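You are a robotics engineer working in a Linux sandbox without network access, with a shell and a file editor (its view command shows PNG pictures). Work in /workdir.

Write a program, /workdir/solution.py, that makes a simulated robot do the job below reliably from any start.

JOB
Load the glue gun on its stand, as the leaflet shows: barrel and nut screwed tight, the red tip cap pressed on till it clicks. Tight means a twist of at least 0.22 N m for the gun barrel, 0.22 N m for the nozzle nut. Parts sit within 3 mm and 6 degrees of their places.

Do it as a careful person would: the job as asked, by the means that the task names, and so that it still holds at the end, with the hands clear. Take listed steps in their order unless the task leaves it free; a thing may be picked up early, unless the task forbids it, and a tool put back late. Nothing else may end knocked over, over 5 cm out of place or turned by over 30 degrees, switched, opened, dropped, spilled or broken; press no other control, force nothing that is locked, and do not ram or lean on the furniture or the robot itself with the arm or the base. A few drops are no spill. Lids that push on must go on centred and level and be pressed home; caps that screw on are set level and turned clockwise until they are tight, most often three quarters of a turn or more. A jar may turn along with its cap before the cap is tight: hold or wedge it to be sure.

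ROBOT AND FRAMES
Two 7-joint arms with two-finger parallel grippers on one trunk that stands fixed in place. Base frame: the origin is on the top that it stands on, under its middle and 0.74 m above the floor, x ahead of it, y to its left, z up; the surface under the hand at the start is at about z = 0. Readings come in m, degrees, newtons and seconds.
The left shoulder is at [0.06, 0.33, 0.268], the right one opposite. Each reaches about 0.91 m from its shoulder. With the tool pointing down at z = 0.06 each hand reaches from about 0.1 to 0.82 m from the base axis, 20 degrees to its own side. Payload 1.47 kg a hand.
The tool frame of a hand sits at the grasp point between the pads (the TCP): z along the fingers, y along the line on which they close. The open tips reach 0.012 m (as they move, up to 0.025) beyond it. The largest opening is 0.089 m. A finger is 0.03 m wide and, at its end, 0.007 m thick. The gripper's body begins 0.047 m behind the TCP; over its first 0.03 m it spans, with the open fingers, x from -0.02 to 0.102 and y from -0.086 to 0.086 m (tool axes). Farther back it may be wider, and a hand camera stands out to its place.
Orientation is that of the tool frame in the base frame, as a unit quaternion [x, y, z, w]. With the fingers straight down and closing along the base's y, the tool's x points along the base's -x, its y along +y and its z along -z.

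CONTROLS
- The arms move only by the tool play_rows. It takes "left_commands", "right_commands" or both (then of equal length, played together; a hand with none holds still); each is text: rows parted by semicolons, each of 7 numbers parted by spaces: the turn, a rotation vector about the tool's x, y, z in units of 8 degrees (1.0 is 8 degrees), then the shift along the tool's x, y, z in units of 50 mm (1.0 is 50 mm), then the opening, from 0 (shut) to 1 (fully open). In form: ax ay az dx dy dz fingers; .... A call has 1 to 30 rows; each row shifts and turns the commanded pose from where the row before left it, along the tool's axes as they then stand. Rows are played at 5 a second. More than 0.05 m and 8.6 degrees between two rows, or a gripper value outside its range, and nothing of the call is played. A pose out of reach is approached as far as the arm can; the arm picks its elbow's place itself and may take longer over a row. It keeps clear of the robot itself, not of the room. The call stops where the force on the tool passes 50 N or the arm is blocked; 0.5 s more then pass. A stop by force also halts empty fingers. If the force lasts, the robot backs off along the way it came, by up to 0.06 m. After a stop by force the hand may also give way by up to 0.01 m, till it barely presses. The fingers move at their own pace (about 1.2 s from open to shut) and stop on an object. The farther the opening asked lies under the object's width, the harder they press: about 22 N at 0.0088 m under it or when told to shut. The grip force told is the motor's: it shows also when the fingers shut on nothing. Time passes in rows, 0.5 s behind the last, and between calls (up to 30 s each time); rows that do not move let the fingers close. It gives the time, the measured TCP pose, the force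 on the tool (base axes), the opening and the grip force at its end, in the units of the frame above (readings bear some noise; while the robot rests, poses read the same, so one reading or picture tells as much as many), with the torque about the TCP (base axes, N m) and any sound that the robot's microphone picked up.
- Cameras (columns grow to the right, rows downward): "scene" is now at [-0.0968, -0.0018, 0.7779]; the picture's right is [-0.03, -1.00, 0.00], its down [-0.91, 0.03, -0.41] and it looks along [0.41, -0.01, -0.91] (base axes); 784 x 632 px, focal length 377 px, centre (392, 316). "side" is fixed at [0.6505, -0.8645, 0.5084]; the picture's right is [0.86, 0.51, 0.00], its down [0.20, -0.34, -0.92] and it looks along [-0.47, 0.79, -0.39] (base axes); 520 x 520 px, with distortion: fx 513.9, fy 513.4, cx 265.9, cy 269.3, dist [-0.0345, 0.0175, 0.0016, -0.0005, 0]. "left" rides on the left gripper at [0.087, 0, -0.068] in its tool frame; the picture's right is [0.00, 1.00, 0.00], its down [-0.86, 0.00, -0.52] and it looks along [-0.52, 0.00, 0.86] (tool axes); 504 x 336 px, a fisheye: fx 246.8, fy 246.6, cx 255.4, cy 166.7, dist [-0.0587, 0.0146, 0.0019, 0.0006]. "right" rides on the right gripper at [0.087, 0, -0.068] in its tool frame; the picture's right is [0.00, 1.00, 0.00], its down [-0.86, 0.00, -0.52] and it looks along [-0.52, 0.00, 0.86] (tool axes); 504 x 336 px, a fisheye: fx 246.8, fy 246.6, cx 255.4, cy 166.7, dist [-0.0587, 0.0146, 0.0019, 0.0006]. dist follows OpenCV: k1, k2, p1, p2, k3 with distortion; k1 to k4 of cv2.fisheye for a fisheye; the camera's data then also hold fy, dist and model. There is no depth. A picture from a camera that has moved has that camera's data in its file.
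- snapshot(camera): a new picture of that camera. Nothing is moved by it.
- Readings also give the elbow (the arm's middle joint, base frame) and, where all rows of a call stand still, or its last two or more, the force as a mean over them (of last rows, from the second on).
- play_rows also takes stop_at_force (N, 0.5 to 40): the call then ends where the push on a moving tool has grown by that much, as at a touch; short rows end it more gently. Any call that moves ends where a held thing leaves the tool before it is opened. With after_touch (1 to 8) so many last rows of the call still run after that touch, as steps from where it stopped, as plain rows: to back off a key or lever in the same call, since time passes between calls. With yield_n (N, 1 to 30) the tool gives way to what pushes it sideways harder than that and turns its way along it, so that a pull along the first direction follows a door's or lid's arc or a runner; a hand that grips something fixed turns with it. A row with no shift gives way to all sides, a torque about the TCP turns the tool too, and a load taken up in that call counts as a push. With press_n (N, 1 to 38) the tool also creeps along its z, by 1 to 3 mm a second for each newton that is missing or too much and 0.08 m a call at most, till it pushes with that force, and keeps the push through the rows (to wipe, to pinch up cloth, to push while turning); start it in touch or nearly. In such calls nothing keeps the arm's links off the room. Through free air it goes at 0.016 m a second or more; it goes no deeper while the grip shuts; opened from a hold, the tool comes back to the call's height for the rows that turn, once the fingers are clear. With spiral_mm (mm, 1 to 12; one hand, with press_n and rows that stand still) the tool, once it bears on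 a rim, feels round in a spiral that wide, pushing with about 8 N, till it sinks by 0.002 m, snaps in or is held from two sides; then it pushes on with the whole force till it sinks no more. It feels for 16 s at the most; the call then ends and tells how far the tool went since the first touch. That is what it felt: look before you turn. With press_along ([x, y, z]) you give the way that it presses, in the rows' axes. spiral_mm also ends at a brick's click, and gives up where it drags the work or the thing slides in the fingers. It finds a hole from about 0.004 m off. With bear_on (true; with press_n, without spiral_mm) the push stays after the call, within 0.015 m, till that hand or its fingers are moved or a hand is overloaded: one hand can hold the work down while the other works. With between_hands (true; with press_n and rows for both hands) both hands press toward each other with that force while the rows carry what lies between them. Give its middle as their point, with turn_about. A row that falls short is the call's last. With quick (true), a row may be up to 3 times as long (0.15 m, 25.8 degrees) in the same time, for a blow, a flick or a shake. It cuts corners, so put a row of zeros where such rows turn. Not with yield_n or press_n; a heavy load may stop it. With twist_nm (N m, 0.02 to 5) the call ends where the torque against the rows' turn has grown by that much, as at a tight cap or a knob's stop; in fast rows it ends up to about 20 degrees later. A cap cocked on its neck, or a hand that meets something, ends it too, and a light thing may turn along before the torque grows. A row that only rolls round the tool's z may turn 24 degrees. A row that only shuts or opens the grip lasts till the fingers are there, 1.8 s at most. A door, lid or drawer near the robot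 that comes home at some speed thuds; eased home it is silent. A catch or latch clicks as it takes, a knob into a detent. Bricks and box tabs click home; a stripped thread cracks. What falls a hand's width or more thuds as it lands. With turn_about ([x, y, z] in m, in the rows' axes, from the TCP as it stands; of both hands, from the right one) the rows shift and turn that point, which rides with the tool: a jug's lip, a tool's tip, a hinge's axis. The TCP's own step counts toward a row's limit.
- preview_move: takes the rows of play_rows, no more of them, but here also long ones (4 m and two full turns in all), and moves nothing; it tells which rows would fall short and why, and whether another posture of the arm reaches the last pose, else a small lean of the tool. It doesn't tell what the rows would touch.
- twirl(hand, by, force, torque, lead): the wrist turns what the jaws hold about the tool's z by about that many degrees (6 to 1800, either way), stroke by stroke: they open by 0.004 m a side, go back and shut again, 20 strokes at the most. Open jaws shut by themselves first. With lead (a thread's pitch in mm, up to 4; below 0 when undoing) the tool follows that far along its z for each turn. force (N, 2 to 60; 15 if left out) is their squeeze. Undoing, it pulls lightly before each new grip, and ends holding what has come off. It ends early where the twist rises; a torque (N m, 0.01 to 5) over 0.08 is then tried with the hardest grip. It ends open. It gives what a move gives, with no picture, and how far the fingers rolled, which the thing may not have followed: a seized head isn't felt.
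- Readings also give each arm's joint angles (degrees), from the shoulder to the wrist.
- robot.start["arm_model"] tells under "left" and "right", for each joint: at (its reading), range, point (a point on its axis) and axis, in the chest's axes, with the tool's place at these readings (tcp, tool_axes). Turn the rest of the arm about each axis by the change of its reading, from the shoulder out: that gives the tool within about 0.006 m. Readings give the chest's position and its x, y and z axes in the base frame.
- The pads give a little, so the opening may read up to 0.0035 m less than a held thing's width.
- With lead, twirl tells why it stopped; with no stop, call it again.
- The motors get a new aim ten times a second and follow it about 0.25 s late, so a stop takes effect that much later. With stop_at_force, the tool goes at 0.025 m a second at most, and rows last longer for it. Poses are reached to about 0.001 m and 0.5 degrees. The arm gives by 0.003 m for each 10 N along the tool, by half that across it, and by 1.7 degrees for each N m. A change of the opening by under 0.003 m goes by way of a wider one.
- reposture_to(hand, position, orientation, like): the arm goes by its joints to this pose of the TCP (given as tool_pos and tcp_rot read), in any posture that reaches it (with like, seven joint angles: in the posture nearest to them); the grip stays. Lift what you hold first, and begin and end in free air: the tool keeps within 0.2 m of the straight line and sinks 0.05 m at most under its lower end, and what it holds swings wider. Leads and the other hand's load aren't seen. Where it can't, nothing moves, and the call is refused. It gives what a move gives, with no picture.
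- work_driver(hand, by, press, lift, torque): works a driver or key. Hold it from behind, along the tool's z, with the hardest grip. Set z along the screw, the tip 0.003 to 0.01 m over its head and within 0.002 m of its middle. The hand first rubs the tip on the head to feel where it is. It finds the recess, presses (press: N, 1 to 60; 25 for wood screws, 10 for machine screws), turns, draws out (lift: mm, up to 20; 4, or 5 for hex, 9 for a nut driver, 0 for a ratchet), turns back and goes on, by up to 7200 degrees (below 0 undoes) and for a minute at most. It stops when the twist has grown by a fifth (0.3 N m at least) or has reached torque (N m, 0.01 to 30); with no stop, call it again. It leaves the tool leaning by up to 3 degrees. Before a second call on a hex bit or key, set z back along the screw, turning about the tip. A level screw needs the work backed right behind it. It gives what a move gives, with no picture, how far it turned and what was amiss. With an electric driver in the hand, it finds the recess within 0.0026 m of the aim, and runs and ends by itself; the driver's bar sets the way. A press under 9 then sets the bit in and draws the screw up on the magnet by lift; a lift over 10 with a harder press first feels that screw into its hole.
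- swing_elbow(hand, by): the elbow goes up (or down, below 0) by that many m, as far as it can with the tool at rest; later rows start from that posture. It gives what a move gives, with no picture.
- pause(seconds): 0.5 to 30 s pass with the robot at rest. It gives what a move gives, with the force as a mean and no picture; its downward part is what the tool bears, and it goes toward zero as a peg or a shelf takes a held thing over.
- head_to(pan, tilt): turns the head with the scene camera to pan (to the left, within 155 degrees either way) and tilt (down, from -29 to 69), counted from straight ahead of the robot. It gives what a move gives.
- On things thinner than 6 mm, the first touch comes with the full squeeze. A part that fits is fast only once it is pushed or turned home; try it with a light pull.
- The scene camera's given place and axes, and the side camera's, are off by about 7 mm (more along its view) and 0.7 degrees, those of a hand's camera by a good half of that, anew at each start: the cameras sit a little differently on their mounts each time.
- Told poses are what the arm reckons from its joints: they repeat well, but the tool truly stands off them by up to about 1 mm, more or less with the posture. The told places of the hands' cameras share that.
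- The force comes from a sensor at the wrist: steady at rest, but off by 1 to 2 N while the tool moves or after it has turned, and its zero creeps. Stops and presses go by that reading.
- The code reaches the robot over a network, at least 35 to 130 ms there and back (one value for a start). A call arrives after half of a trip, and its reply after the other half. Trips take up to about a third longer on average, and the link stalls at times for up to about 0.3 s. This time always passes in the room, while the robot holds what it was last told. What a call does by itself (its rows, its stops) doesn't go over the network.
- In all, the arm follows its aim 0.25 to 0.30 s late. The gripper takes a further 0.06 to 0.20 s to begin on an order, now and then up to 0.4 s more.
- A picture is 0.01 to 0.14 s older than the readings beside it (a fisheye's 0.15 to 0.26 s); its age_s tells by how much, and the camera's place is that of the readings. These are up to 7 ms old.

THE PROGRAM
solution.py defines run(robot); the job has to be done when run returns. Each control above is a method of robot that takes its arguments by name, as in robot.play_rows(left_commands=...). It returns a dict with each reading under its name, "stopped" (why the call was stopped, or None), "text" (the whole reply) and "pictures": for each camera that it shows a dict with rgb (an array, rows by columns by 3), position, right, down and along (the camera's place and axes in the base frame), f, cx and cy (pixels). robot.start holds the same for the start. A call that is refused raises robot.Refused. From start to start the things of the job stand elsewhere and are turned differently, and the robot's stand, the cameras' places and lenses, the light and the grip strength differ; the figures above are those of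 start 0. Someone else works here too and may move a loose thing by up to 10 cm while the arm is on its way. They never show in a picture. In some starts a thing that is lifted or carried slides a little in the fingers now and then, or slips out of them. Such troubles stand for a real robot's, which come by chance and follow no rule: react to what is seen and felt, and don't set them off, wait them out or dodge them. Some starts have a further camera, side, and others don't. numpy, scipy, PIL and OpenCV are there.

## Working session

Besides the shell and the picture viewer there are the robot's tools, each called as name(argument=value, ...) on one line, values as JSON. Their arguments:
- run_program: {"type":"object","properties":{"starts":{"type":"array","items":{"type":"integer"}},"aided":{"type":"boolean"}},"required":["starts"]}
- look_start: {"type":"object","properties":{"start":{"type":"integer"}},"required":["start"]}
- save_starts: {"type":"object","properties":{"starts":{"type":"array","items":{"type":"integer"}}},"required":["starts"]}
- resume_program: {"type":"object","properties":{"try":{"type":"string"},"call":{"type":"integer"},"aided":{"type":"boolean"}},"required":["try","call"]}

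Start 0 reads:
time: 0.0
left_tool_pos: [0.463, -0.0065, 0.3221]
left_tcp_rot: [0.0, 1.0, 0.0, 0.0]
left_wrist_force: [0.0, 0.0, 0.0]
left_ft_torque: [0.0, 0.0, 0.0]
left_gripper_width: 0.0887
left_grasp_force: 0.0
left_joint angles: [28.3, 9.4, 12.8, 90.3, -2.1, 80.6, -138.6]
left_elbow: [0.141, 0.2728, 0.549]
right_tool_pos: [0.3888, -0.5084, 0.2878]
right_tcp_rot: [0.001, 1.0, 0.0, 0.0]
right_wrist_force: [0.0, 0.0, 0.0]
right_ft_torque: [0.0, 0.0, 0.0]
right_gripper_width: 0.0887
right_grasp_force: 0.1
right_joint angles: [-63.3, -23.7, 29.4, 127.0, 11.8, 74.2, 140.8]
right_elbow: [0.049, -0.251, 0.555]
chest position: [-0.0, 0.0002, 0.2679]
chest axes: [[1.0, -0.0002, 0.0], [0.0002, 1.0, 0.0], [0.0, 0.0, 1.0]]
head pan, tilt: [-1.6, 65.7]
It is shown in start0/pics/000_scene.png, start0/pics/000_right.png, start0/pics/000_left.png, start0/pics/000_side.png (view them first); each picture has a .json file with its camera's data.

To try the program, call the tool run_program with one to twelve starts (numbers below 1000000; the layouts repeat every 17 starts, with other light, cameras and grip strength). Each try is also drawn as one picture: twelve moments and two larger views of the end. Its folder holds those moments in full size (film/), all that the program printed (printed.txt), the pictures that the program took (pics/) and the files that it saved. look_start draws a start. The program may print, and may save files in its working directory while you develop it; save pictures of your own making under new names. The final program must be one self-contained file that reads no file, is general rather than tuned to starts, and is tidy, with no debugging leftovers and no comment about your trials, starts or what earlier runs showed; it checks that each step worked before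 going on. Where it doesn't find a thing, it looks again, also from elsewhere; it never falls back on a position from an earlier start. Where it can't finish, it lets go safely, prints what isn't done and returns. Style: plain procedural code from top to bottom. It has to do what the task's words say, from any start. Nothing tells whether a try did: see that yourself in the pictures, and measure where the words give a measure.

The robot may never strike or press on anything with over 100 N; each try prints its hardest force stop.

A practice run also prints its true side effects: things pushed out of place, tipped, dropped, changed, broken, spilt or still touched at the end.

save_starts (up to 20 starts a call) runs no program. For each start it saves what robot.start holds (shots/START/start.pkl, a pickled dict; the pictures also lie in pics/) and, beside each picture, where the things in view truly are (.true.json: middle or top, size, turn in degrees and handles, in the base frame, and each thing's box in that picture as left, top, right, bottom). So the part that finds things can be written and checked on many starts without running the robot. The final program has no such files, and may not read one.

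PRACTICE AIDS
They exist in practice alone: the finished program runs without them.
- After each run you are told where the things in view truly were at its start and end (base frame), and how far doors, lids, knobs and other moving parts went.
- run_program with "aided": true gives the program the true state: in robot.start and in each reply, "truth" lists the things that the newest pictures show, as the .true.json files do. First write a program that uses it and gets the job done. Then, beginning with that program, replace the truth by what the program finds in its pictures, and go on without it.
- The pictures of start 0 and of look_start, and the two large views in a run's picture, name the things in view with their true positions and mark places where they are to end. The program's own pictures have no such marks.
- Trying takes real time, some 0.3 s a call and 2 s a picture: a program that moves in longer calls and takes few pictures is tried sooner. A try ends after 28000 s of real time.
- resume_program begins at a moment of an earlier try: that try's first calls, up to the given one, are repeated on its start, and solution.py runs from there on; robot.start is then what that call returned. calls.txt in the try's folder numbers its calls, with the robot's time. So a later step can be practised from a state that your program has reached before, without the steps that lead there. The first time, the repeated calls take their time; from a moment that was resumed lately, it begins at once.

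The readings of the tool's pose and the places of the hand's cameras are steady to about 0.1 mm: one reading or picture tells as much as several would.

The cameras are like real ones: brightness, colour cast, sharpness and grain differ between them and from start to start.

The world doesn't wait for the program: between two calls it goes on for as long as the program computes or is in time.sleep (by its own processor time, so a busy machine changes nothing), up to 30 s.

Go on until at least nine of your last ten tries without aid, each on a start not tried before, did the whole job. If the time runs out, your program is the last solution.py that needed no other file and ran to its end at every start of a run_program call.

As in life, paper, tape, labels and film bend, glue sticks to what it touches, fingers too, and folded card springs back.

```bash
cd /workdir; ls -laR . | head -50; cat start0/pics/*.json
```

```text
.:
total 16
drwxr-xr-x  4 agent agent 4096 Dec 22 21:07 .
drwxr-xr-x 22 root  root  4096 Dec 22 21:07 ..
drwxr-xr-x  2 agent agent 4096 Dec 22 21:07 pics
drwxr-xr-x  3 agent agent 4096 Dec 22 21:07 start0

./pics:
total 8
drwxr-xr-x 2 agent agent 4096 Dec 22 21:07 .
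drwxr-xr-x 4 agent agent 4096 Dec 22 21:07 ..

./start0:
total 12
drwxr-xr-x 3 agent agent 4096 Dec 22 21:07 .
drwxr-xr-x 4 agent agent 4096 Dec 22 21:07 ..
drwxr-xr-x 2 agent agent 4096 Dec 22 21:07 pics

./start0/pics:
total 1420
drwxr-xr-x 2 agent agent   4096 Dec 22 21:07 .
drwxr-xr-x 3 agent agent   4096 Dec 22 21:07 ..
-rw-r--r-- 1 agent agent    270 Jan  1  1970 000_left.json
-rw-r--r-- 1 agent agent 269126 Jan  1  1970 000_left.png
-rw-r--r-- 1 agent agent    273 Jan  1  1970 000_right.json
-rw-r--r-- 1 agent agent 219277 Jan  1  1970 000_right.png
-rw-r--r-- 1 agent agent    200 Jan  1  1970 000_scene.json
-rw-r--r-- 1 agent agent 604268 Jan  1  1970 000_scene.png
-rw-r--r-- 1 agent agent    275 Jan  1  1970 000_side.json
-rw-r--r-- 1 agent agent 330334 Jan  1  1970 000_side.png
{"position": [0.3754, -0.006, 0.3891], "right": [0.0002, 1.0, -0.0004], "down": [0.856, 0.0001, 0.5169], "along": [0.5169, -0.0005, -0.856], "f": 246.8, "cx": 255.4, "cy": 166.7, "fy": 246.6, "dist": [-0.0587, 0.0146, 0.0019, 0.0006], "model": "fisheye", "age_s": 0.259}{"position": [0.3032, -0.5087, 0.3557], "right": [0.0011, 1.0, -0.0021], "down": [0.8559, 0.0002, 0.5172], "along": [0.5172, -0.0024, -0.8559], "f": 246.8, "cx": 255.4, "cy": 166.7, "fy": 246.6, "dist": [-0.0587, 0.0146, 0.0019, 0.0006], "model": "fisheye", "age_s": 0.209}{"position": [-0.0968, -0.0018, 0.7779], "right": [-0.0289, -0.9996, 0.0], "down": [-0.9107, 0.0263, -0.4122], "along": [0.412, -0.0119, -0.9111], "f": 377.3, "cx": 392.0, "cy": 316.0, "age_s": 0.035}{"position": [0.6505, -0.8645, 0.5084], "right": [0.8611, 0.5085, 0.0], "down": [0.1983, -0.3359, -0.9208], "along": [-0.4682, 0.7929, -0.39], "f": 513.9, "cx": 265.9, "cy": 269.3, "fy": 513.4, "dist": [-0.0345, 0.0175, 0.0016, -0.0005, 0], "model": "radial",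 "age_s": 0.121}
```

View /workdir/start0/pics/000_scene.png

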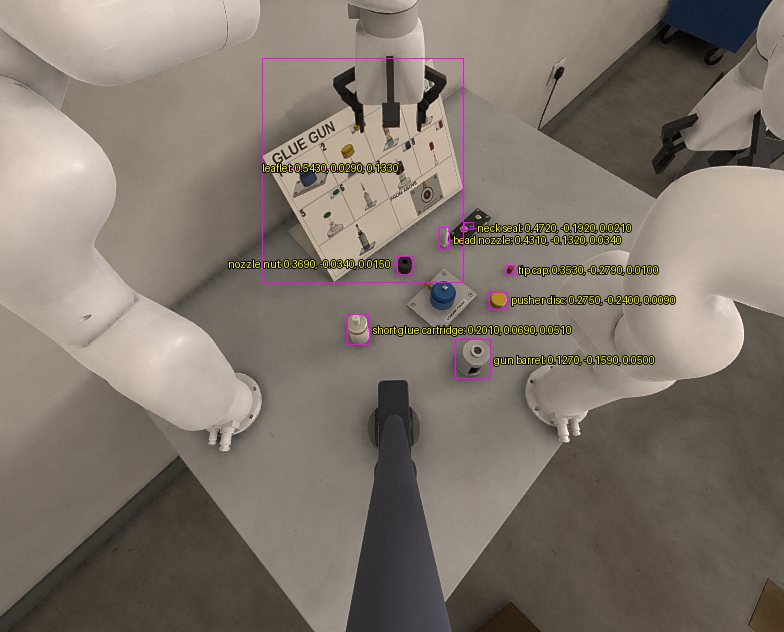

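View /workdir/start0/pics/000_right.png

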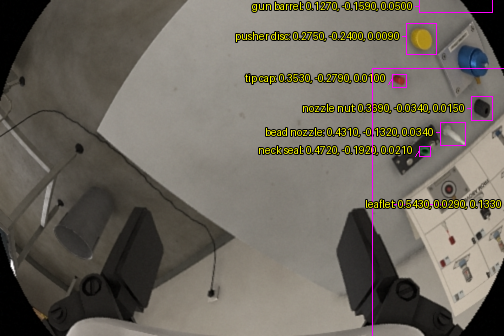

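View /workdir/start0/pics/000_left.png

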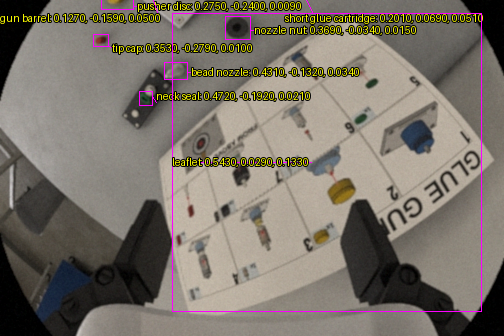

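View /workdir/start0/pics/000_side.png

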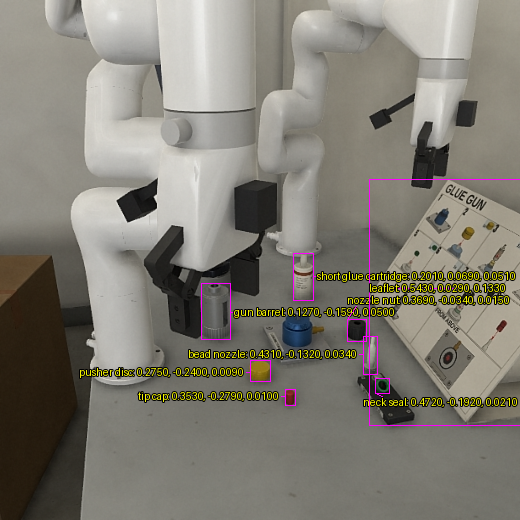

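save_starts(starts=[0,1,2,3,4,5,6,7,8,9,10,11,12,13,14,15,16])

```text
shots/0: start.pkl, pics/000_scene.true.json, pics/000_right.true.json, pics/000_left.true.json, pics/000_side.true.json
shots/1: start.pkl, pics/000_scene.true.json, pics/000_right.true.json, pics/000_left.true.json, pics/000_side.true.json
shots/2: start.pkl, pics/000_scene.true.json, pics/000_right.true.json, pics/000_left.true.json, pics/000_side.true.json
shots/3: start.pkl, pics/000_scene.true.json, pics/000_right.true.json, pics/000_left.true.json, pics/000_side.true.json
shots/4: start.pkl, pics/000_scene.true.json, pics/000_right.true.json, pics/000_left.true.json, pics/000_side.true.json
shots/5: start.pkl, pics/000_scene.true.json, pics/000_right.true.json, pics/000_left.true.json, pics/000_side.true.json
shots/6: start.pkl, pics/000_scene.true.json, pics/000_right.true.json, pics/000_left.true.json, pics/000_side.true.json
shots/7: start.pkl, pics/000_scene.true.json, pics/000_right.true.json, pics/000_left.true.json, pics/000_side.true.json
shots/8: start.pkl, pics/000_scene.true.json, pics/000_right.true.json, pics/000_left.true.json, pics/000_side.true.json
shots/9: start.pkl, pics/000_scene.true.json, pics/000_right.true.json, pics/000_left.true.json, pics/000_side.true.json
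shots/10: start.pkl, pics/000_scene.true.json, pics/000_right.true.json, pics/000_left.true.json, pics/000_side.true.json
shots/11: start.pkl, pics/000_scene.true.json, pics/000_right.true.json, pics/000_left.true.json, pics/000_side.true.json
shots/12: start.pkl, pics/000_scene.true.json, pics/000_right.true.json, pics/000_left.true.json, pics/000_side.true.json
shots/13: start.pkl, pics/000_scene.true.json, pics/000_right.true.json, pics/000_left.true.json, pics/000_side.true.json
shots/14: start.pkl, pics/000_scene.true.json, pics/000_right.true.json, pics/000_left.true.json, pics/000_side.true.json
start 15: the simulator could not run this start; take another
shots/16: start.pkl, pics/000_scene.true.json, pics/000_right.true.json, pics/000_left.true.json, pics/000_side.true.json
```

```bash
cd /workdir; nproc; free -g; python3 -c "import cv2,scipy,numpy,sys;print(cv2.__version__,scipy.__version__,numpy.__version__,sys.version)"; pip list 2>/dev/null; ls -R shots | head -40; cat shots/0/pics/*scene.true.json
```

```text
2
               total        used        free      shared  buff/cache   available
Mem:               3           0           3           0           0           3
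Swap:              0           0           0
4.12.0 1.16.1 2.3.5 3.13.15 (main, Aug  5 2026, 12:25:43) [GCC 15.3.0]
shots:
0
1
10
11
12
13
14
16
2
3
4
5
6
7
8
9

shots/0:
pics
start.pkl

shots/0/pics:
000_left.json
000_left.png
000_left.true.json
000_right.json
000_right.png
000_right.true.json
000_scene.json
000_scene.png
000_scene.true.json
000_side.json
000_side.png
000_side.true.json

shots/1:
pics
start.pkl

{"time_s": 0.0, "things": [{"name": "pusher disc", "centre": [0.275, -0.24, 0.009], "size": [0.035, 0.035, 0.018], "yaw": 161.0, "tilt": 0, "foot_top_z": [0.0, 0.018], "box": [489, 292, 507, 309]}, {"name": "short glue cartridge", "centre": [0.201, 0.069, 0.051], "size": [0.04, 0.04, 0.102], "yaw": 149.0, "tilt": 0, "foot_top_z": [0.0, 0.102], "box": [347, 314, 369, 344]}, {"name": "neck seal", "centre": [0.472, -0.192, 0.021], "size": [0.022, 0.022, 0.006], "yaw": -57.0, "tilt": 39, "foot_top_z": [0.011, 0.032], "box": [464, 222, 473, 229]}, {"name": "bead nozzle", "centre": [0.431, -0.132, 0.034], "size": [0.022, 0.022, 0.068], "yaw": 26.0, "tilt": 0, "foot_top_z": [0.0, 0.068], "box": [439, 227, 449, 249]}, {"name": "gun barrel", "centre": [0.127, -0.159, 0.05], "size": [0.054, 0.054, 0.1], "yaw": 91.0, "tilt": 0, "foot_top_z": [0.0, 0.1], "box": [455, 339, 490, 378]}, {"name": "nozzle nut", "centre": [0.369, -0.034, 0.015], "size": [0.034, 0.034, 0.029], "yaw": 4.0, "tilt": 0, "foot_top_z": [0.0, 0.029], "box": [397, 256, 412, 274]}, {"name": "tip cap", "centre": [0.353, -0.279, 0.01], "size": [0.014, 0.014, 0.02], "yaw": -79.0, "tilt": 0, "foot_top_z": [0.0, 0.02], "box": [506, 265, 514, 274]}, {"name": "leaflet", "centre": [0.543, 0.029, 0.133], "size": [0.42, 0.193, 0.265], "yaw": -51.0, "tilt": 0, "foot_top_z": [0.0, 0.265], "box": [262, 58, 463, 282]}]}
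```

```bash
cd /workdir; cat > an0.py <<'E'
import pickle,json,glob,numpy as np,cv2
ims=[]
for s in [0,1,2,3,4,5,6,7,8,9,10,11,12,13,14,16]:
    d=pickle.load(open(f'shots/{s}/start.pkl','rb'))
    if s==0:
        for k,v in d.items():
            if k!='pictures': print(k,repr(v)[:2500])
        print({k:v for k,v in d['pictures']['left'].items() if k!='rgb'})
    print('==',s,list(d['pictures']),d['left_tool_pos'],d['right_tool_pos'],d['left_tcp_rot'],d['right_tcp_rot'],d.get('head pan, tilt'),d['chest position'])
    T={}
    for f in glob.glob(f'shots/{s}/pics/*.true.json'):
        for t in json.load(open(f))['things']: T[t['name']]=t
    for n,t in sorted(T.items()): print('  ',n,t.get('centre'),t.get('size'),t.get('yaw'),t.get('tilt'),{k:v for k,v in t.items() if k not in('name','centre','size','yaw','tilt','box','foot_top_z')})
    ims.append(d['pictures']['scene']['rgb'][:,:,::-1])
for k in range(4):
    a=ims[4*k:4*k+4]
    cv2.imwrite(f'pics/m{k}.png',np.vstack([np.hstack(a[:2]),np.hstack(a[2:])]))
E
python3 an0.py
```

```text
stopped None
text 'time: 0.0\nleft_tool_pos: [0.463, -0.0065, 0.3221]\nleft_tcp_rot: [0.0, 1.0, 0.0, 0.0]\nleft_wrist_force: [0.0, 0.0, 0.0]\nleft_ft_torque: [0.0, 0.0, 0.0]\nleft_gripper_width: 0.0887\nleft_grasp_force: 0.0\nleft_joint angles: [28.3, 9.4, 12.8, 90.3, -2.1, 80.6, -138.6]\nleft_elbow: [0.141, 0.2728, 0.549]\nright_tool_pos: [0.3888, -0.5084, 0.2878]\nright_tcp_rot: [0.001, 1.0, 0.0, 0.0]\nright_wrist_force: [0.0, 0.0, 0.0]\nright_ft_torque: [0.0, 0.0, 0.0]\nright_gripper_width: 0.0887\nright_grasp_force: 0.1\nright_joint angles: [-63.3, -23.7, 29.4, 127.0, 11.8, 74.2, 140.8]\nright_elbow: [0.049, -0.251, 0.555]\nchest position: [-0.0, 0.0002, 0.2679]\nchest axes: [[1.0, -0.0002, 0.0], [0.0002, 1.0, 0.0], [0.0, 0.0, 1.0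]]\nhead pan, tilt: [-1.6, 65.7]'
time 0.0
left_tool_pos [0.463, -0.0065, 0.3221]
left_tcp_rot [0.0, 1.0, 0.0, 0.0]
left_wrist_force [0.0, 0.0, 0.0]
left_ft_torque [0.0, 0.0, 0.0]
left_gripper_width 0.0887
left_grasp_force 0.0
left_joint angles [28.3, 9.4, 12.8, 90.3, -2.1, 80.6, -138.6]
left_elbow [0.141, 0.2728, 0.549]
right_tool_pos [0.3888, -0.5084, 0.2878]
right_tcp_rot [0.001, 1.0, 0.0, 0.0]
right_wrist_force [0.0, 0.0, 0.0]
right_ft_torque [0.0, 0.0, 0.0]
right_gripper_width 0.0887
right_grasp_force 0.1
right_joint angles [-63.3, -23.7, 29.4, 127.0, 11.8, 74.2, 140.8]
right_elbow [0.049, -0.251, 0.555]
chest position [-0.0, 0.0002, 0.2679]
chest axes [[1.0, -0.0002, 0.0], [0.0002, 1.0, 0.0], [0.0, 0.0, 1.0]]
head pan, tilt [-1.6, 65.7]
arm_model {'left': {'at': [28.35, 9.39, 12.83, 90.27, -2.14, 80.61, -138.64], 'range': [[-175.0, 175.0], [-116.0, 118.0], [-175.0, 175.0], [-3.0, 181.0], [-175.0, 175.0], [-95.0, 178.0], [-175.0, 175.0]], 'point': [[0.06, 0.33, 0.0], [0.06, 0.33, 0.0], [0.1021, 0.3073, 0.2891], [0.141, 0.2731, 0.2808], [0.406, 0.0436, 0.3011], [0.406, 0.0436, 0.3011], [0.4631, -0.0066, 0.204]], 'axis': [[0.0, 0.0, -1.0], [0.4748, 0.8801, 0.0], [-0.1436, 0.0775, -0.9866], [0.6557, 0.7541, -0.0362], [-0.7405, 0.6518, 0.1637], [0.6608, 0.7506, 0.0006], [0.0, -0.0008, 1.0]], 'slides': [False, False, False, False, False, False, False], 'tcp': [0.4631, -0.0064, 0.0542], 'tool_axes': [[-1.0, -0.0001, 0.0], [-0.0001, 1.0, 0.0008], [0.0, 0.0008, -1.0]]}, 'right': {'at': [-63.31, -23.7, 29.38, 127.01, 11.8, 74.21, 140.77], 'range': [[-175.0, 175.0], [-116.0, 118.0], [-175.0, 175.0], [-3.0, 181.0], [-175.0, 175.0], [-95.0, 178.0], [-175.0, 175.0]], 'point': [[0.06, -0.33, 0.0], [0.06, -0.33, 0.0], [0.0071, -0.2248, 0.2683], [0.0489, -0.2506, 0.2867], [0.33, -0.4601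, 0.2668], [0.33, -0.4601, 0.2668], [0.3889, -0.5083, 0.1698]], 'axis': [[0.0, 0.0, 1.0], [0.8934, 0.4492, 0.0], [-0.1806, 0.3591, 0.9156], [0.5767, 0.7928, -0.1972], [0.7449, -0.6095, -0.2714], [0.6331, 0.774, -0.0004], [0.0003, -0.0007, -1.0]], 'slides': [False, False, False, False, False, False, False], 'tcp': [0.3889, -0.5084, 0.02], 'tool_axes': [[-1.0, 0.0009, -0.0003], [0.0009, 1.0, -0.0007], [0.0003, -0.0007, -1.0]]}}
{'position': array([ 0.3754, -0.006 ,  0.3891]), 'right': array([ 2.e-04,  1.e+00, -4.e-04]), 'down': array([8.560e-01, 1.000e-04, 5.169e-01]), 'along': array([ 5.169e-01, -5.000e-04, -8.560e-01]), 'f': 246.8, 'cx': 255.4, 'cy': 166.7, 'fy': 246.6, 'dist': array([-0.0587,  0.0146,  0.0019,  0.0006]), 'model': 'fisheye', 'age_s': 0.259}
== 0 ['scene', 'right', 'left', 'side'] [0.463, -0.0065, 0.3221] [0.3888, -0.5084, 0.2878] [0.0, 1.0, 0.0, 0.0] [0.001, 1.0, 0.0, 0.0] [-1.6, 65.7] [-0.0, 0.0002, 0.2679]
   bead nozzle [0.431, -0.132, 0.034] [0.022, 0.022, 0.068] 26.0 0 {}
   gun barrel [0.127, -0.159, 0.05] [0.054, 0.054, 0.1] 91.0 0 {}
   leaflet [0.543, 0.029, 0.133] [0.42, 0.193, 0.265] -51.0 0 {}
   neck seal [0.472, -0.192, 0.021] [0.022, 0.022, 0.006] -57.0 39 {}
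   nozzle nut [0.369, -0.034, 0.015] [0.034, 0.034, 0.029] 4.0 0 {}
   pusher disc [0.275, -0.24, 0.009] [0.035, 0.035, 0.018] 161.0 0 {}
   short glue cartridge [0.201, 0.069, 0.051] [0.04, 0.04, 0.102] 149.0 0 {}
   tip cap [0.353, -0.279, 0.01] [0.014, 0.014, 0.02] -79.0 0 {}
== 1 ['scene', 'right', 'left', 'side'] [0.4635, -0.0087, 0.2693] [0.4093, -0.4929, 0.2696] [-0.001, 1.0, 0.0, 0.001] [0.0, 1.0, 0.0, 0.0] [-19.8, 65.2] [-0.0001, 0.0, 0.2681]
   bead nozzle [0.326, -0.334, 0.034] [0.022, 0.022, 0.068] 174.0 0 {}
   gun barrel [0.461, -0.084, 0.05] [0.054, 0.054, 0.1] -145.0 0 {}
   leaflet [0.541, 0.062, 0.133] [0.42, 0.193, 0.265] -47.0 0 {}
   neck seal [0.46, -0.18, 0.027] [0.022, 0.022, 0.006] -45.0 0 {}
   nozzle nut [0.355, -0.036, 0.015] [0.034, 0.034, 0.029] 24.0 0 {}
   pusher disc [0.343, -0.232, 0.009] [0.035, 0.035, 0.018] 28.0 0 {}
   short glue cartridge [0.133, 0.114, 0.051] [0.04, 0.04, 0.102] 17.0 0 {}
   tip cap [0.286, -0.4, 0.01] [0.014, 0.014, 0.02] 151.0 0 {}
== 2 ['scene', 'right', 'left', 'side'] [0.386, 0.0656, 0.3189] [0.4336, -0.3291, 0.3194] [0.0, 1.0, 0.001, 0.0] [0.0, 1.0, -0.001, 0.0] [-5.4, 62.7] [0.0002, 0.0001, 0.268]
   bead nozzle [0.349, -0.031, 0.034] [0.022, 0.022, 0.068] 64.0 0 {}
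   gun barrel [0.19, 0.036, 0.05] [0.054, 0.054, 0.1] 3.0 0 {}
   leaflet [0.503, 0.086, 0.133] [0.42, 0.193, 0.265] -43.0 0 {}
   neck seal [0.482, -0.208, 0.015] [0.022, 0.022, 0.006] -46.0 0 {}
   nozzle nut [0.535, -0.325, 0.015] [0.034, 0.034, 0.029] 168.0 0 {}
   pusher disc [0.391, -0.08, 0.009] [0.035, 0.035, 0.018] -102.0 0 {}
   short glue cartridge [0.144, -0.212, 0.051] [0.04, 0.04, 0.102] 131.0 0 {}
   tip cap [0.369, -0.185, 0.01] [0.014, 0.014, 0.02] 144.0 0 {}
== 3 ['scene', 'right', 'left', 'side'] [0.3852, 0.0675, 0.3532] [0.6649, -0.3296, 0.2154] [0.001, 1.0, -0.001, 0.0] [0.0, 1.0, 0.0, -0.001] [-5.1, 62.0] [-0.0001, -0.0002, 0.2681]
   bead nozzle [0.504, -0.343, 0.034] [0.022, 0.022, 0.068] 9.0 0 {}
   gun barrel [0.151, -0.018, 0.05] [0.054, 0.054, 0.1] 175.0 0 {}
   leaflet [0.5, 0.104, 0.133] [0.42, 0.193, 0.265] -45.0 0 {}
   neck seal [0.46, -0.18, 0.027] [0.022, 0.022, 0.006] -45.0 0 {}
   nozzle nut [0.386, -0.264, 0.015] [0.034, 0.034, 0.029] -151.0 0 {}
   pusher disc [0.347, 0.028, 0.009] [0.035, 0.035, 0.018] -73.0 0 {}
   short glue cartridge [0.248, 0.112, 0.051] [0.04, 0.04, 0.102] 39.0 0 {}
   tip cap [0.567, -0.136, 0.01] [0.014, 0.014, 0.02] 45.0 0 {}
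== 4 ['scene', 'right', 'left', 'side'] [0.3883, 0.051, 0.3197] [0.402, -0.3577, 0.3289] [0.0, 1.0, 0.0, 0.0] [0.001, 1.0, 0.0, 0.0] [-20.8, 62.5] [0.0001, -0.0001, 0.2679]
   bead nozzle [0.53, -0.168, 0.034] [0.022, 0.022, 0.068] -32.0 0 {}
   gun barrel [0.155, 0.067, 0.05] [0.054, 0.054, 0.1] -141.0 0 {}
   leaflet [0.52, 0.04, 0.133] [0.42, 0.193, 0.265] -46.0 0 {}
   neck seal [0.46, -0.18, 0.027] [0.022, 0.022, 0.006] -45.0 0 {}
   nozzle nut [0.403, -0.385, 0.015] [0.034, 0.034, 0.029] -114.0 0 {}
   pusher disc [0.169, -0.059, 0.009] [0.035, 0.035, 0.018] -147.0 0 {}
   short glue cartridge [0.3, 0.029, 0.051] [0.04, 0.04, 0.102] -105.0 0 {}
   tip cap [0.405, -0.202, 0.01] [0.014, 0.014, 0.02] -147.0 0 {}
== 5 ['scene', 'right', 'left', 'side'] [0.4628, -0.0092, 0.3479] [0.4444, -0.4644, 0.3331] [0.0, 1.0, 0.0, 0.0] [0.0, 1.0, 0.0, 0.0] [-12.4, 62.7] [0.0001, 0.0, 0.2679]
   bead nozzle [0.471, -0.244, 0.034] [0.022, 0.022, 0.068] 50.0 0 {}
   gun barrel [0.384, 0.207, 0.05] [0.054, 0.054, 0.1] -63.0 0 {}
   leaflet [0.613, -0.089, 0.133] [0.42, 0.193, 0.265] -93.0 0 {}
   neck seal [0.398, -0.252, 0.027] [0.022, 0.022, 0.006] -90.0 0 {}
   nozzle nut [0.452, -0.009, 0.015] [0.034, 0.034, 0.029] 13.0 0 {}
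   pusher disc [0.115, -0.077, 0.009] [0.035, 0.035, 0.018] -72.0 0 {}
   short glue cartridge [0.215, -0.038, 0.051] [0.04, 0.04, 0.102] -23.0 0 {}
   tip cap [0.264, -0.401, 0.01] [0.014, 0.014, 0.02] 144.0 0 {}
== 6 ['scene', 'right', 'left', 'side'] [0.318, 0.0406, 0.3724] [0.4349, -0.3099, 0.285] [0.0, 1.0, 0.0, 0.002] [0.0, 1.0, 0.0, 0.0] [-5.2, 59.2] [0.0001, 0.0, 0.268]
   bead nozzle [0.35, -0.191, 0.034] [0.022, 0.022, 0.068] -61.0 0 {}
   gun barrel [0.368, 0.228, 0.05] [0.054, 0.054, 0.1] -16.0 0 {}
   leaflet [0.621, -0.055, 0.133] [0.42, 0.193, 0.265] -89.0 0 {}
   neck seal [0.398, -0.252, 0.027] [0.022, 0.022, 0.006] -90.0 0 {}
   nozzle nut [0.211, -0.252, 0.015] [0.034, 0.034, 0.029] -146.0 0 {}
   pusher disc [0.261, -0.171, 0.009] [0.035, 0.035, 0.018] 66.0 0 {}
   short glue cartridge [0.46, -0.026, 0.051] [0.04, 0.04, 0.102] 65.0 0 {}
   tip cap [0.451, -0.127, 0.01] [0.014, 0.014, 0.02] 160.0 0 {}
== 7 ['scene', 'right', 'left', 'side'] [0.505, 0.1731, 0.2627] [0.4329, -0.1637, 0.2989] [0.001, 1.0, 0.001, 0.0] [0.0, 1.0, 0.0, 0.0] [-1.1, 63.2] [-0.0, -0.0001, 0.2681]
   bead nozzle [0.399, -0.134, 0.034] [0.022, 0.022, 0.068] 66.0 0 {}
   gun barrel [0.186, 0.044, 0.05] [0.054, 0.054, 0.1] 137.0 0 {}
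   leaflet [0.521, 0.071, 0.133] [0.42, 0.193, 0.265] -41.0 0 {}
   neck seal [0.46, -0.18, 0.027] [0.022, 0.022, 0.006] -45.0 0 {}
   nozzle nut [0.386, -0.213, 0.015] [0.034, 0.034, 0.029] -131.0 0 {}
   pusher disc [0.135, 0.22, 0.009] [0.035, 0.035, 0.018] 15.0 0 {}
   short glue cartridge [0.324, -0.245, 0.051] [0.04, 0.04, 0.102] 155.0 0 {}
   tip cap [0.212, -0.029, 0.01] [0.014, 0.014, 0.02] 45.0 0 {}
== 8 ['scene', 'right', 'left', 'side'] [0.4067, 0.4847, 0.3641] [0.39, 0.0365, 0.2761] [-0.002, 1.0, 0.0, 0.0] [-0.001, 1.0, 0.0, -0.001] [18.0, 57.5] [-0.0001, 0.0001, 0.268]
   bead nozzle [0.301, 0.256, 0.034] [0.022, 0.022, 0.068] 31.0 0 {}
   gun barrel [0.509, 0.193, 0.05] [0.054, 0.054, 0.1] -22.0 0 {}
   leaflet [0.603, 0.022, 0.133] [0.42, 0.193, 0.265] -132.0 0 {}
   neck seal [0.212, -0.056, 0.015] [0.022, 0.022, 0.006] -128.0 0 {}
   nozzle nut [0.374, 0.054, 0.015] [0.034, 0.034, 0.029] -5.0 0 {}
   pusher disc [0.378, 0.266, 0.009] [0.035, 0.035, 0.018] 149.0 0 {}
   short glue cartridge [0.521, 0.369, 0.051] [0.04, 0.04, 0.102] 13.0 0 {}
   tip cap [0.392, 0.216, 0.01] [0.014, 0.014, 0.02] -121.0 0 {}
== 9 ['scene', 'right', 'left', 'side'] [0.3166, 0.0498, 0.3725] [0.6649, -0.3307, 0.2158] [0.0, 1.0, 0.0, 0.0] [0.001, 1.0, 0.0, 0.0] [-15.8, 61.1] [0.0001, 0.0, 0.2681]
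   bead nozzle [0.491, -0.283, 0.034] [0.022, 0.022, 0.068] -80.0 0 {}
   gun barrel [0.327, -0.009, 0.05] [0.054, 0.054, 0.1] 6.0 0 {}
   leaflet [0.502, 0.102, 0.133] [0.42, 0.193, 0.265] -47.0 0 {}
   neck seal [0.499, -0.219, 0.015] [0.022, 0.022, 0.006] -66.0 0 {}
   nozzle nut [0.41, -0.234, 0.015] [0.034, 0.034, 0.029] -96.0 0 {}
   pusher disc [0.419, -0.078, 0.009] [0.035, 0.035, 0.018] -8.0 0 {}
   short glue cartridge [0.198, 0.029, 0.051] [0.04, 0.04, 0.102] 78.0 0 {}
   tip cap [0.217, -0.045, 0.01] [0.014, 0.014, 0.02] 180.0 0 {}
== 10 ['scene', 'right', 'left', 'side'] [0.3176, 0.0405, 0.373] [0.665, -0.3294, 0.2161] [0.001, 1.0, 0.0, 0.0] [0.0, 1.0, 0.0, 0.0] [-7.2, 60.9] [-0.0, 0.0, 0.2681]
   bead nozzle [0.24, -0.248, 0.034] [0.022, 0.022, 0.068] -43.0 0 {}
   gun barrel [0.358, 0.01, 0.05] [0.054, 0.054, 0.1] 91.0 0 {}
   leaflet [0.51, 0.092, 0.133] [0.42, 0.193, 0.265] -42.0 0 {}
   neck seal [0.46, -0.18, 0.027] [0.022, 0.022, 0.006] -45.0 0 {}
   nozzle nut [0.599, -0.29, 0.015] [0.034, 0.034, 0.029] -115.0 0 {}
   pusher disc [0.134, -0.03, 0.009] [0.035, 0.035, 0.018] -20.0 0 {}
   short glue cartridge [0.219, 0.049, 0.051] [0.04, 0.04, 0.102] -73.0 0 {}
   tip cap [0.389, -0.139, 0.01] [0.014, 0.014, 0.02] -16.0 0 {}
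== 11 ['scene', 'right', 'left', 'side'] [0.4626, -0.0058, 0.3073] [0.5499, -0.3303, 0.3074] [0.0, 1.0, 0.0, 0.0] [0.001, 1.0, 0.0, 0.001] [-7.0, 62.3] [-0.0, -0.0001, 0.2679]
   bead nozzle [0.523, -0.117, 0.034] [0.022, 0.022, 0.068] -135.0 0 {}
   gun barrel [0.218, 0.045, 0.05] [0.054, 0.054, 0.1] -89.0 0 {}
   leaflet [0.5, 0.104, 0.133] [0.42, 0.193, 0.265] -45.0 0 {}
   neck seal [0.482, -0.211, 0.015] [0.022, 0.022, 0.006] -48.0 0 {}
   nozzle nut [0.119, -0.011, 0.015] [0.034, 0.034, 0.029] -174.0 0 {}
   pusher disc [0.408, -0.109, 0.009] [0.035, 0.035, 0.018] -109.0 0 {}
   short glue cartridge [0.345, 0.044, 0.051] [0.04, 0.04, 0.102] 19.0 0 {}
   tip cap [0.353, -0.27, 0.01] [0.014, 0.014, 0.02] -149.0 0 {}
== 12 ['scene', 'right', 'left', 'side'] [0.4043, 0.391, 0.2711] [0.4629, 0.0066, 0.3499] [0.0, 1.0, -0.001, 0.001] [0.001, 1.0, -0.001, 0.001] [29.3, 54.9] [0.0, 0.0001, 0.2681]
   bead nozzle [0.33, -0.039, 0.034] [0.022, 0.022, 0.068] -38.0 0 {}
   gun barrel [0.481, 0.215, 0.05] [0.054, 0.054, 0.1] -101.0 0 {}
   leaflet [0.562, -0.014, 0.133] [0.42, 0.193, 0.265] -133.0 0 {}
   neck seal [0.245, -0.035, 0.027] [0.022, 0.022, 0.006] -135.0 0 {}
   nozzle nut [0.233, 0.03, 0.015] [0.034, 0.034, 0.029] -64.0 0 {}
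   pusher disc [0.606, 0.271, 0.009] [0.035, 0.035, 0.018] -53.0 0 {}
   short glue cartridge [0.366, 0.268, 0.051] [0.04, 0.04, 0.102] -133.0 0 {}
   tip cap [0.175, 0.237, 0.01] [0.014, 0.014, 0.02] -6.0 0 {}
== 13 ['scene', 'right', 'left', 'side'] [0.3887, -0.0478, 0.3213] [0.2147, -0.7001, 0.3503] [-0.001, 1.0, 0.001, -0.001] [0.0, 1.0, -0.001, 0.0] [-17.3, 58.1] [0.0001, -0.0001, 0.2681]
   bead nozzle [0.317, -0.45, 0.034] [0.022, 0.022, 0.068] 173.0 0 {}
   gun barrel [0.456, -0.096, 0.05] [0.054, 0.054, 0.1] 137.0 0 {}
   leaflet [0.622, -0.158, 0.133] [0.42, 0.193, 0.265] -90.0 0 {}
   neck seal [0.398, -0.352, 0.027] [0.022, 0.022, 0.006] -90.0 0 {}
   nozzle nut [0.267, -0.083, 0.015] [0.034, 0.034, 0.029] 60.0 0 {}
   pusher disc [0.391, 0.085, 0.009] [0.035, 0.035, 0.018] 49.0 0 {}
   short glue cartridge [0.379, -0.073, 0.051] [0.04, 0.04, 0.102] -90.0 0 {}
   tip cap [0.309, -0.305, 0.01] [0.014, 0.014, 0.02] 125.0 0 {}
== 14 ['scene', 'right', 'left', 'side'] [0.319, 0.0283, 0.3725] [0.6646, -0.3303, 0.2154] [0.0, 1.0, 0.0, 0.0] [-0.001, 1.0, 0.0, -0.001] [0.9, 64.0] [-0.0, 0.0, 0.2681]
   bead nozzle [0.156, -0.066, 0.008] [0.022, 0.022, 0.068] 56.0 97 {}
   gun barrel [0.21, 0.029, 0.05] [0.054, 0.054, 0.1] -44.0 0 {}
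   leaflet [0.506, 0.086, 0.133] [0.42, 0.193, 0.265] -46.0 0 {}
   neck seal [0.471, -0.196, 0.015] [0.022, 0.022, 0.006] -52.0 0 {}
   nozzle nut [0.402, -0.075, 0.015] [0.034, 0.034, 0.029] -90.0 0 {}
   pusher disc [0.156, 0.197, 0.009] [0.035, 0.035, 0.018] -159.0 0 {}
   short glue cartridge [0.189, -0.229, 0.051] [0.04, 0.04, 0.102] 45.0 0 {}
   tip cap [0.47, -0.286, 0.01] [0.014, 0.014, 0.02] -109.0 0 {}
== 16 ['scene', 'right', 'left', 'side'] [0.3189, -0.0276, 0.3722] [0.3738, -0.5498, 0.3726] [0.001, 1.0, 0.0, 0.0] [-0.001, 1.0, 0.0, 0.001] [-26.1, 63.3] [0.0001, -0.0, 0.2681]
   bead nozzle [0.304, -0.307, 0.034] [0.022, 0.022, 0.068] -49.0 0 {}
   gun barrel [0.065, -0.163, 0.05] [0.054, 0.054, 0.1] 12.0 0 {}
   leaflet [0.527, -0.18, 0.133] [0.42, 0.193, 0.265] -90.0 0 {}
   neck seal [0.298, -0.352, 0.027] [0.022, 0.022, 0.006] -90.0 0 {}
   nozzle nut [0.238, -0.444, 0.015] [0.034, 0.034, 0.029] -124.0 0 {}
   pusher disc [0.372, -0.259, 0.009] [0.035, 0.035, 0.018] 138.0 0 {}
   short glue cartridge [0.258, -0.042, 0.051] [0.04, 0.04, 0.102] 64.0 0 {}
   tip cap [0.422, -0.431, 0.01] [0.014, 0.014, 0.02] 20.0 0 {}
```

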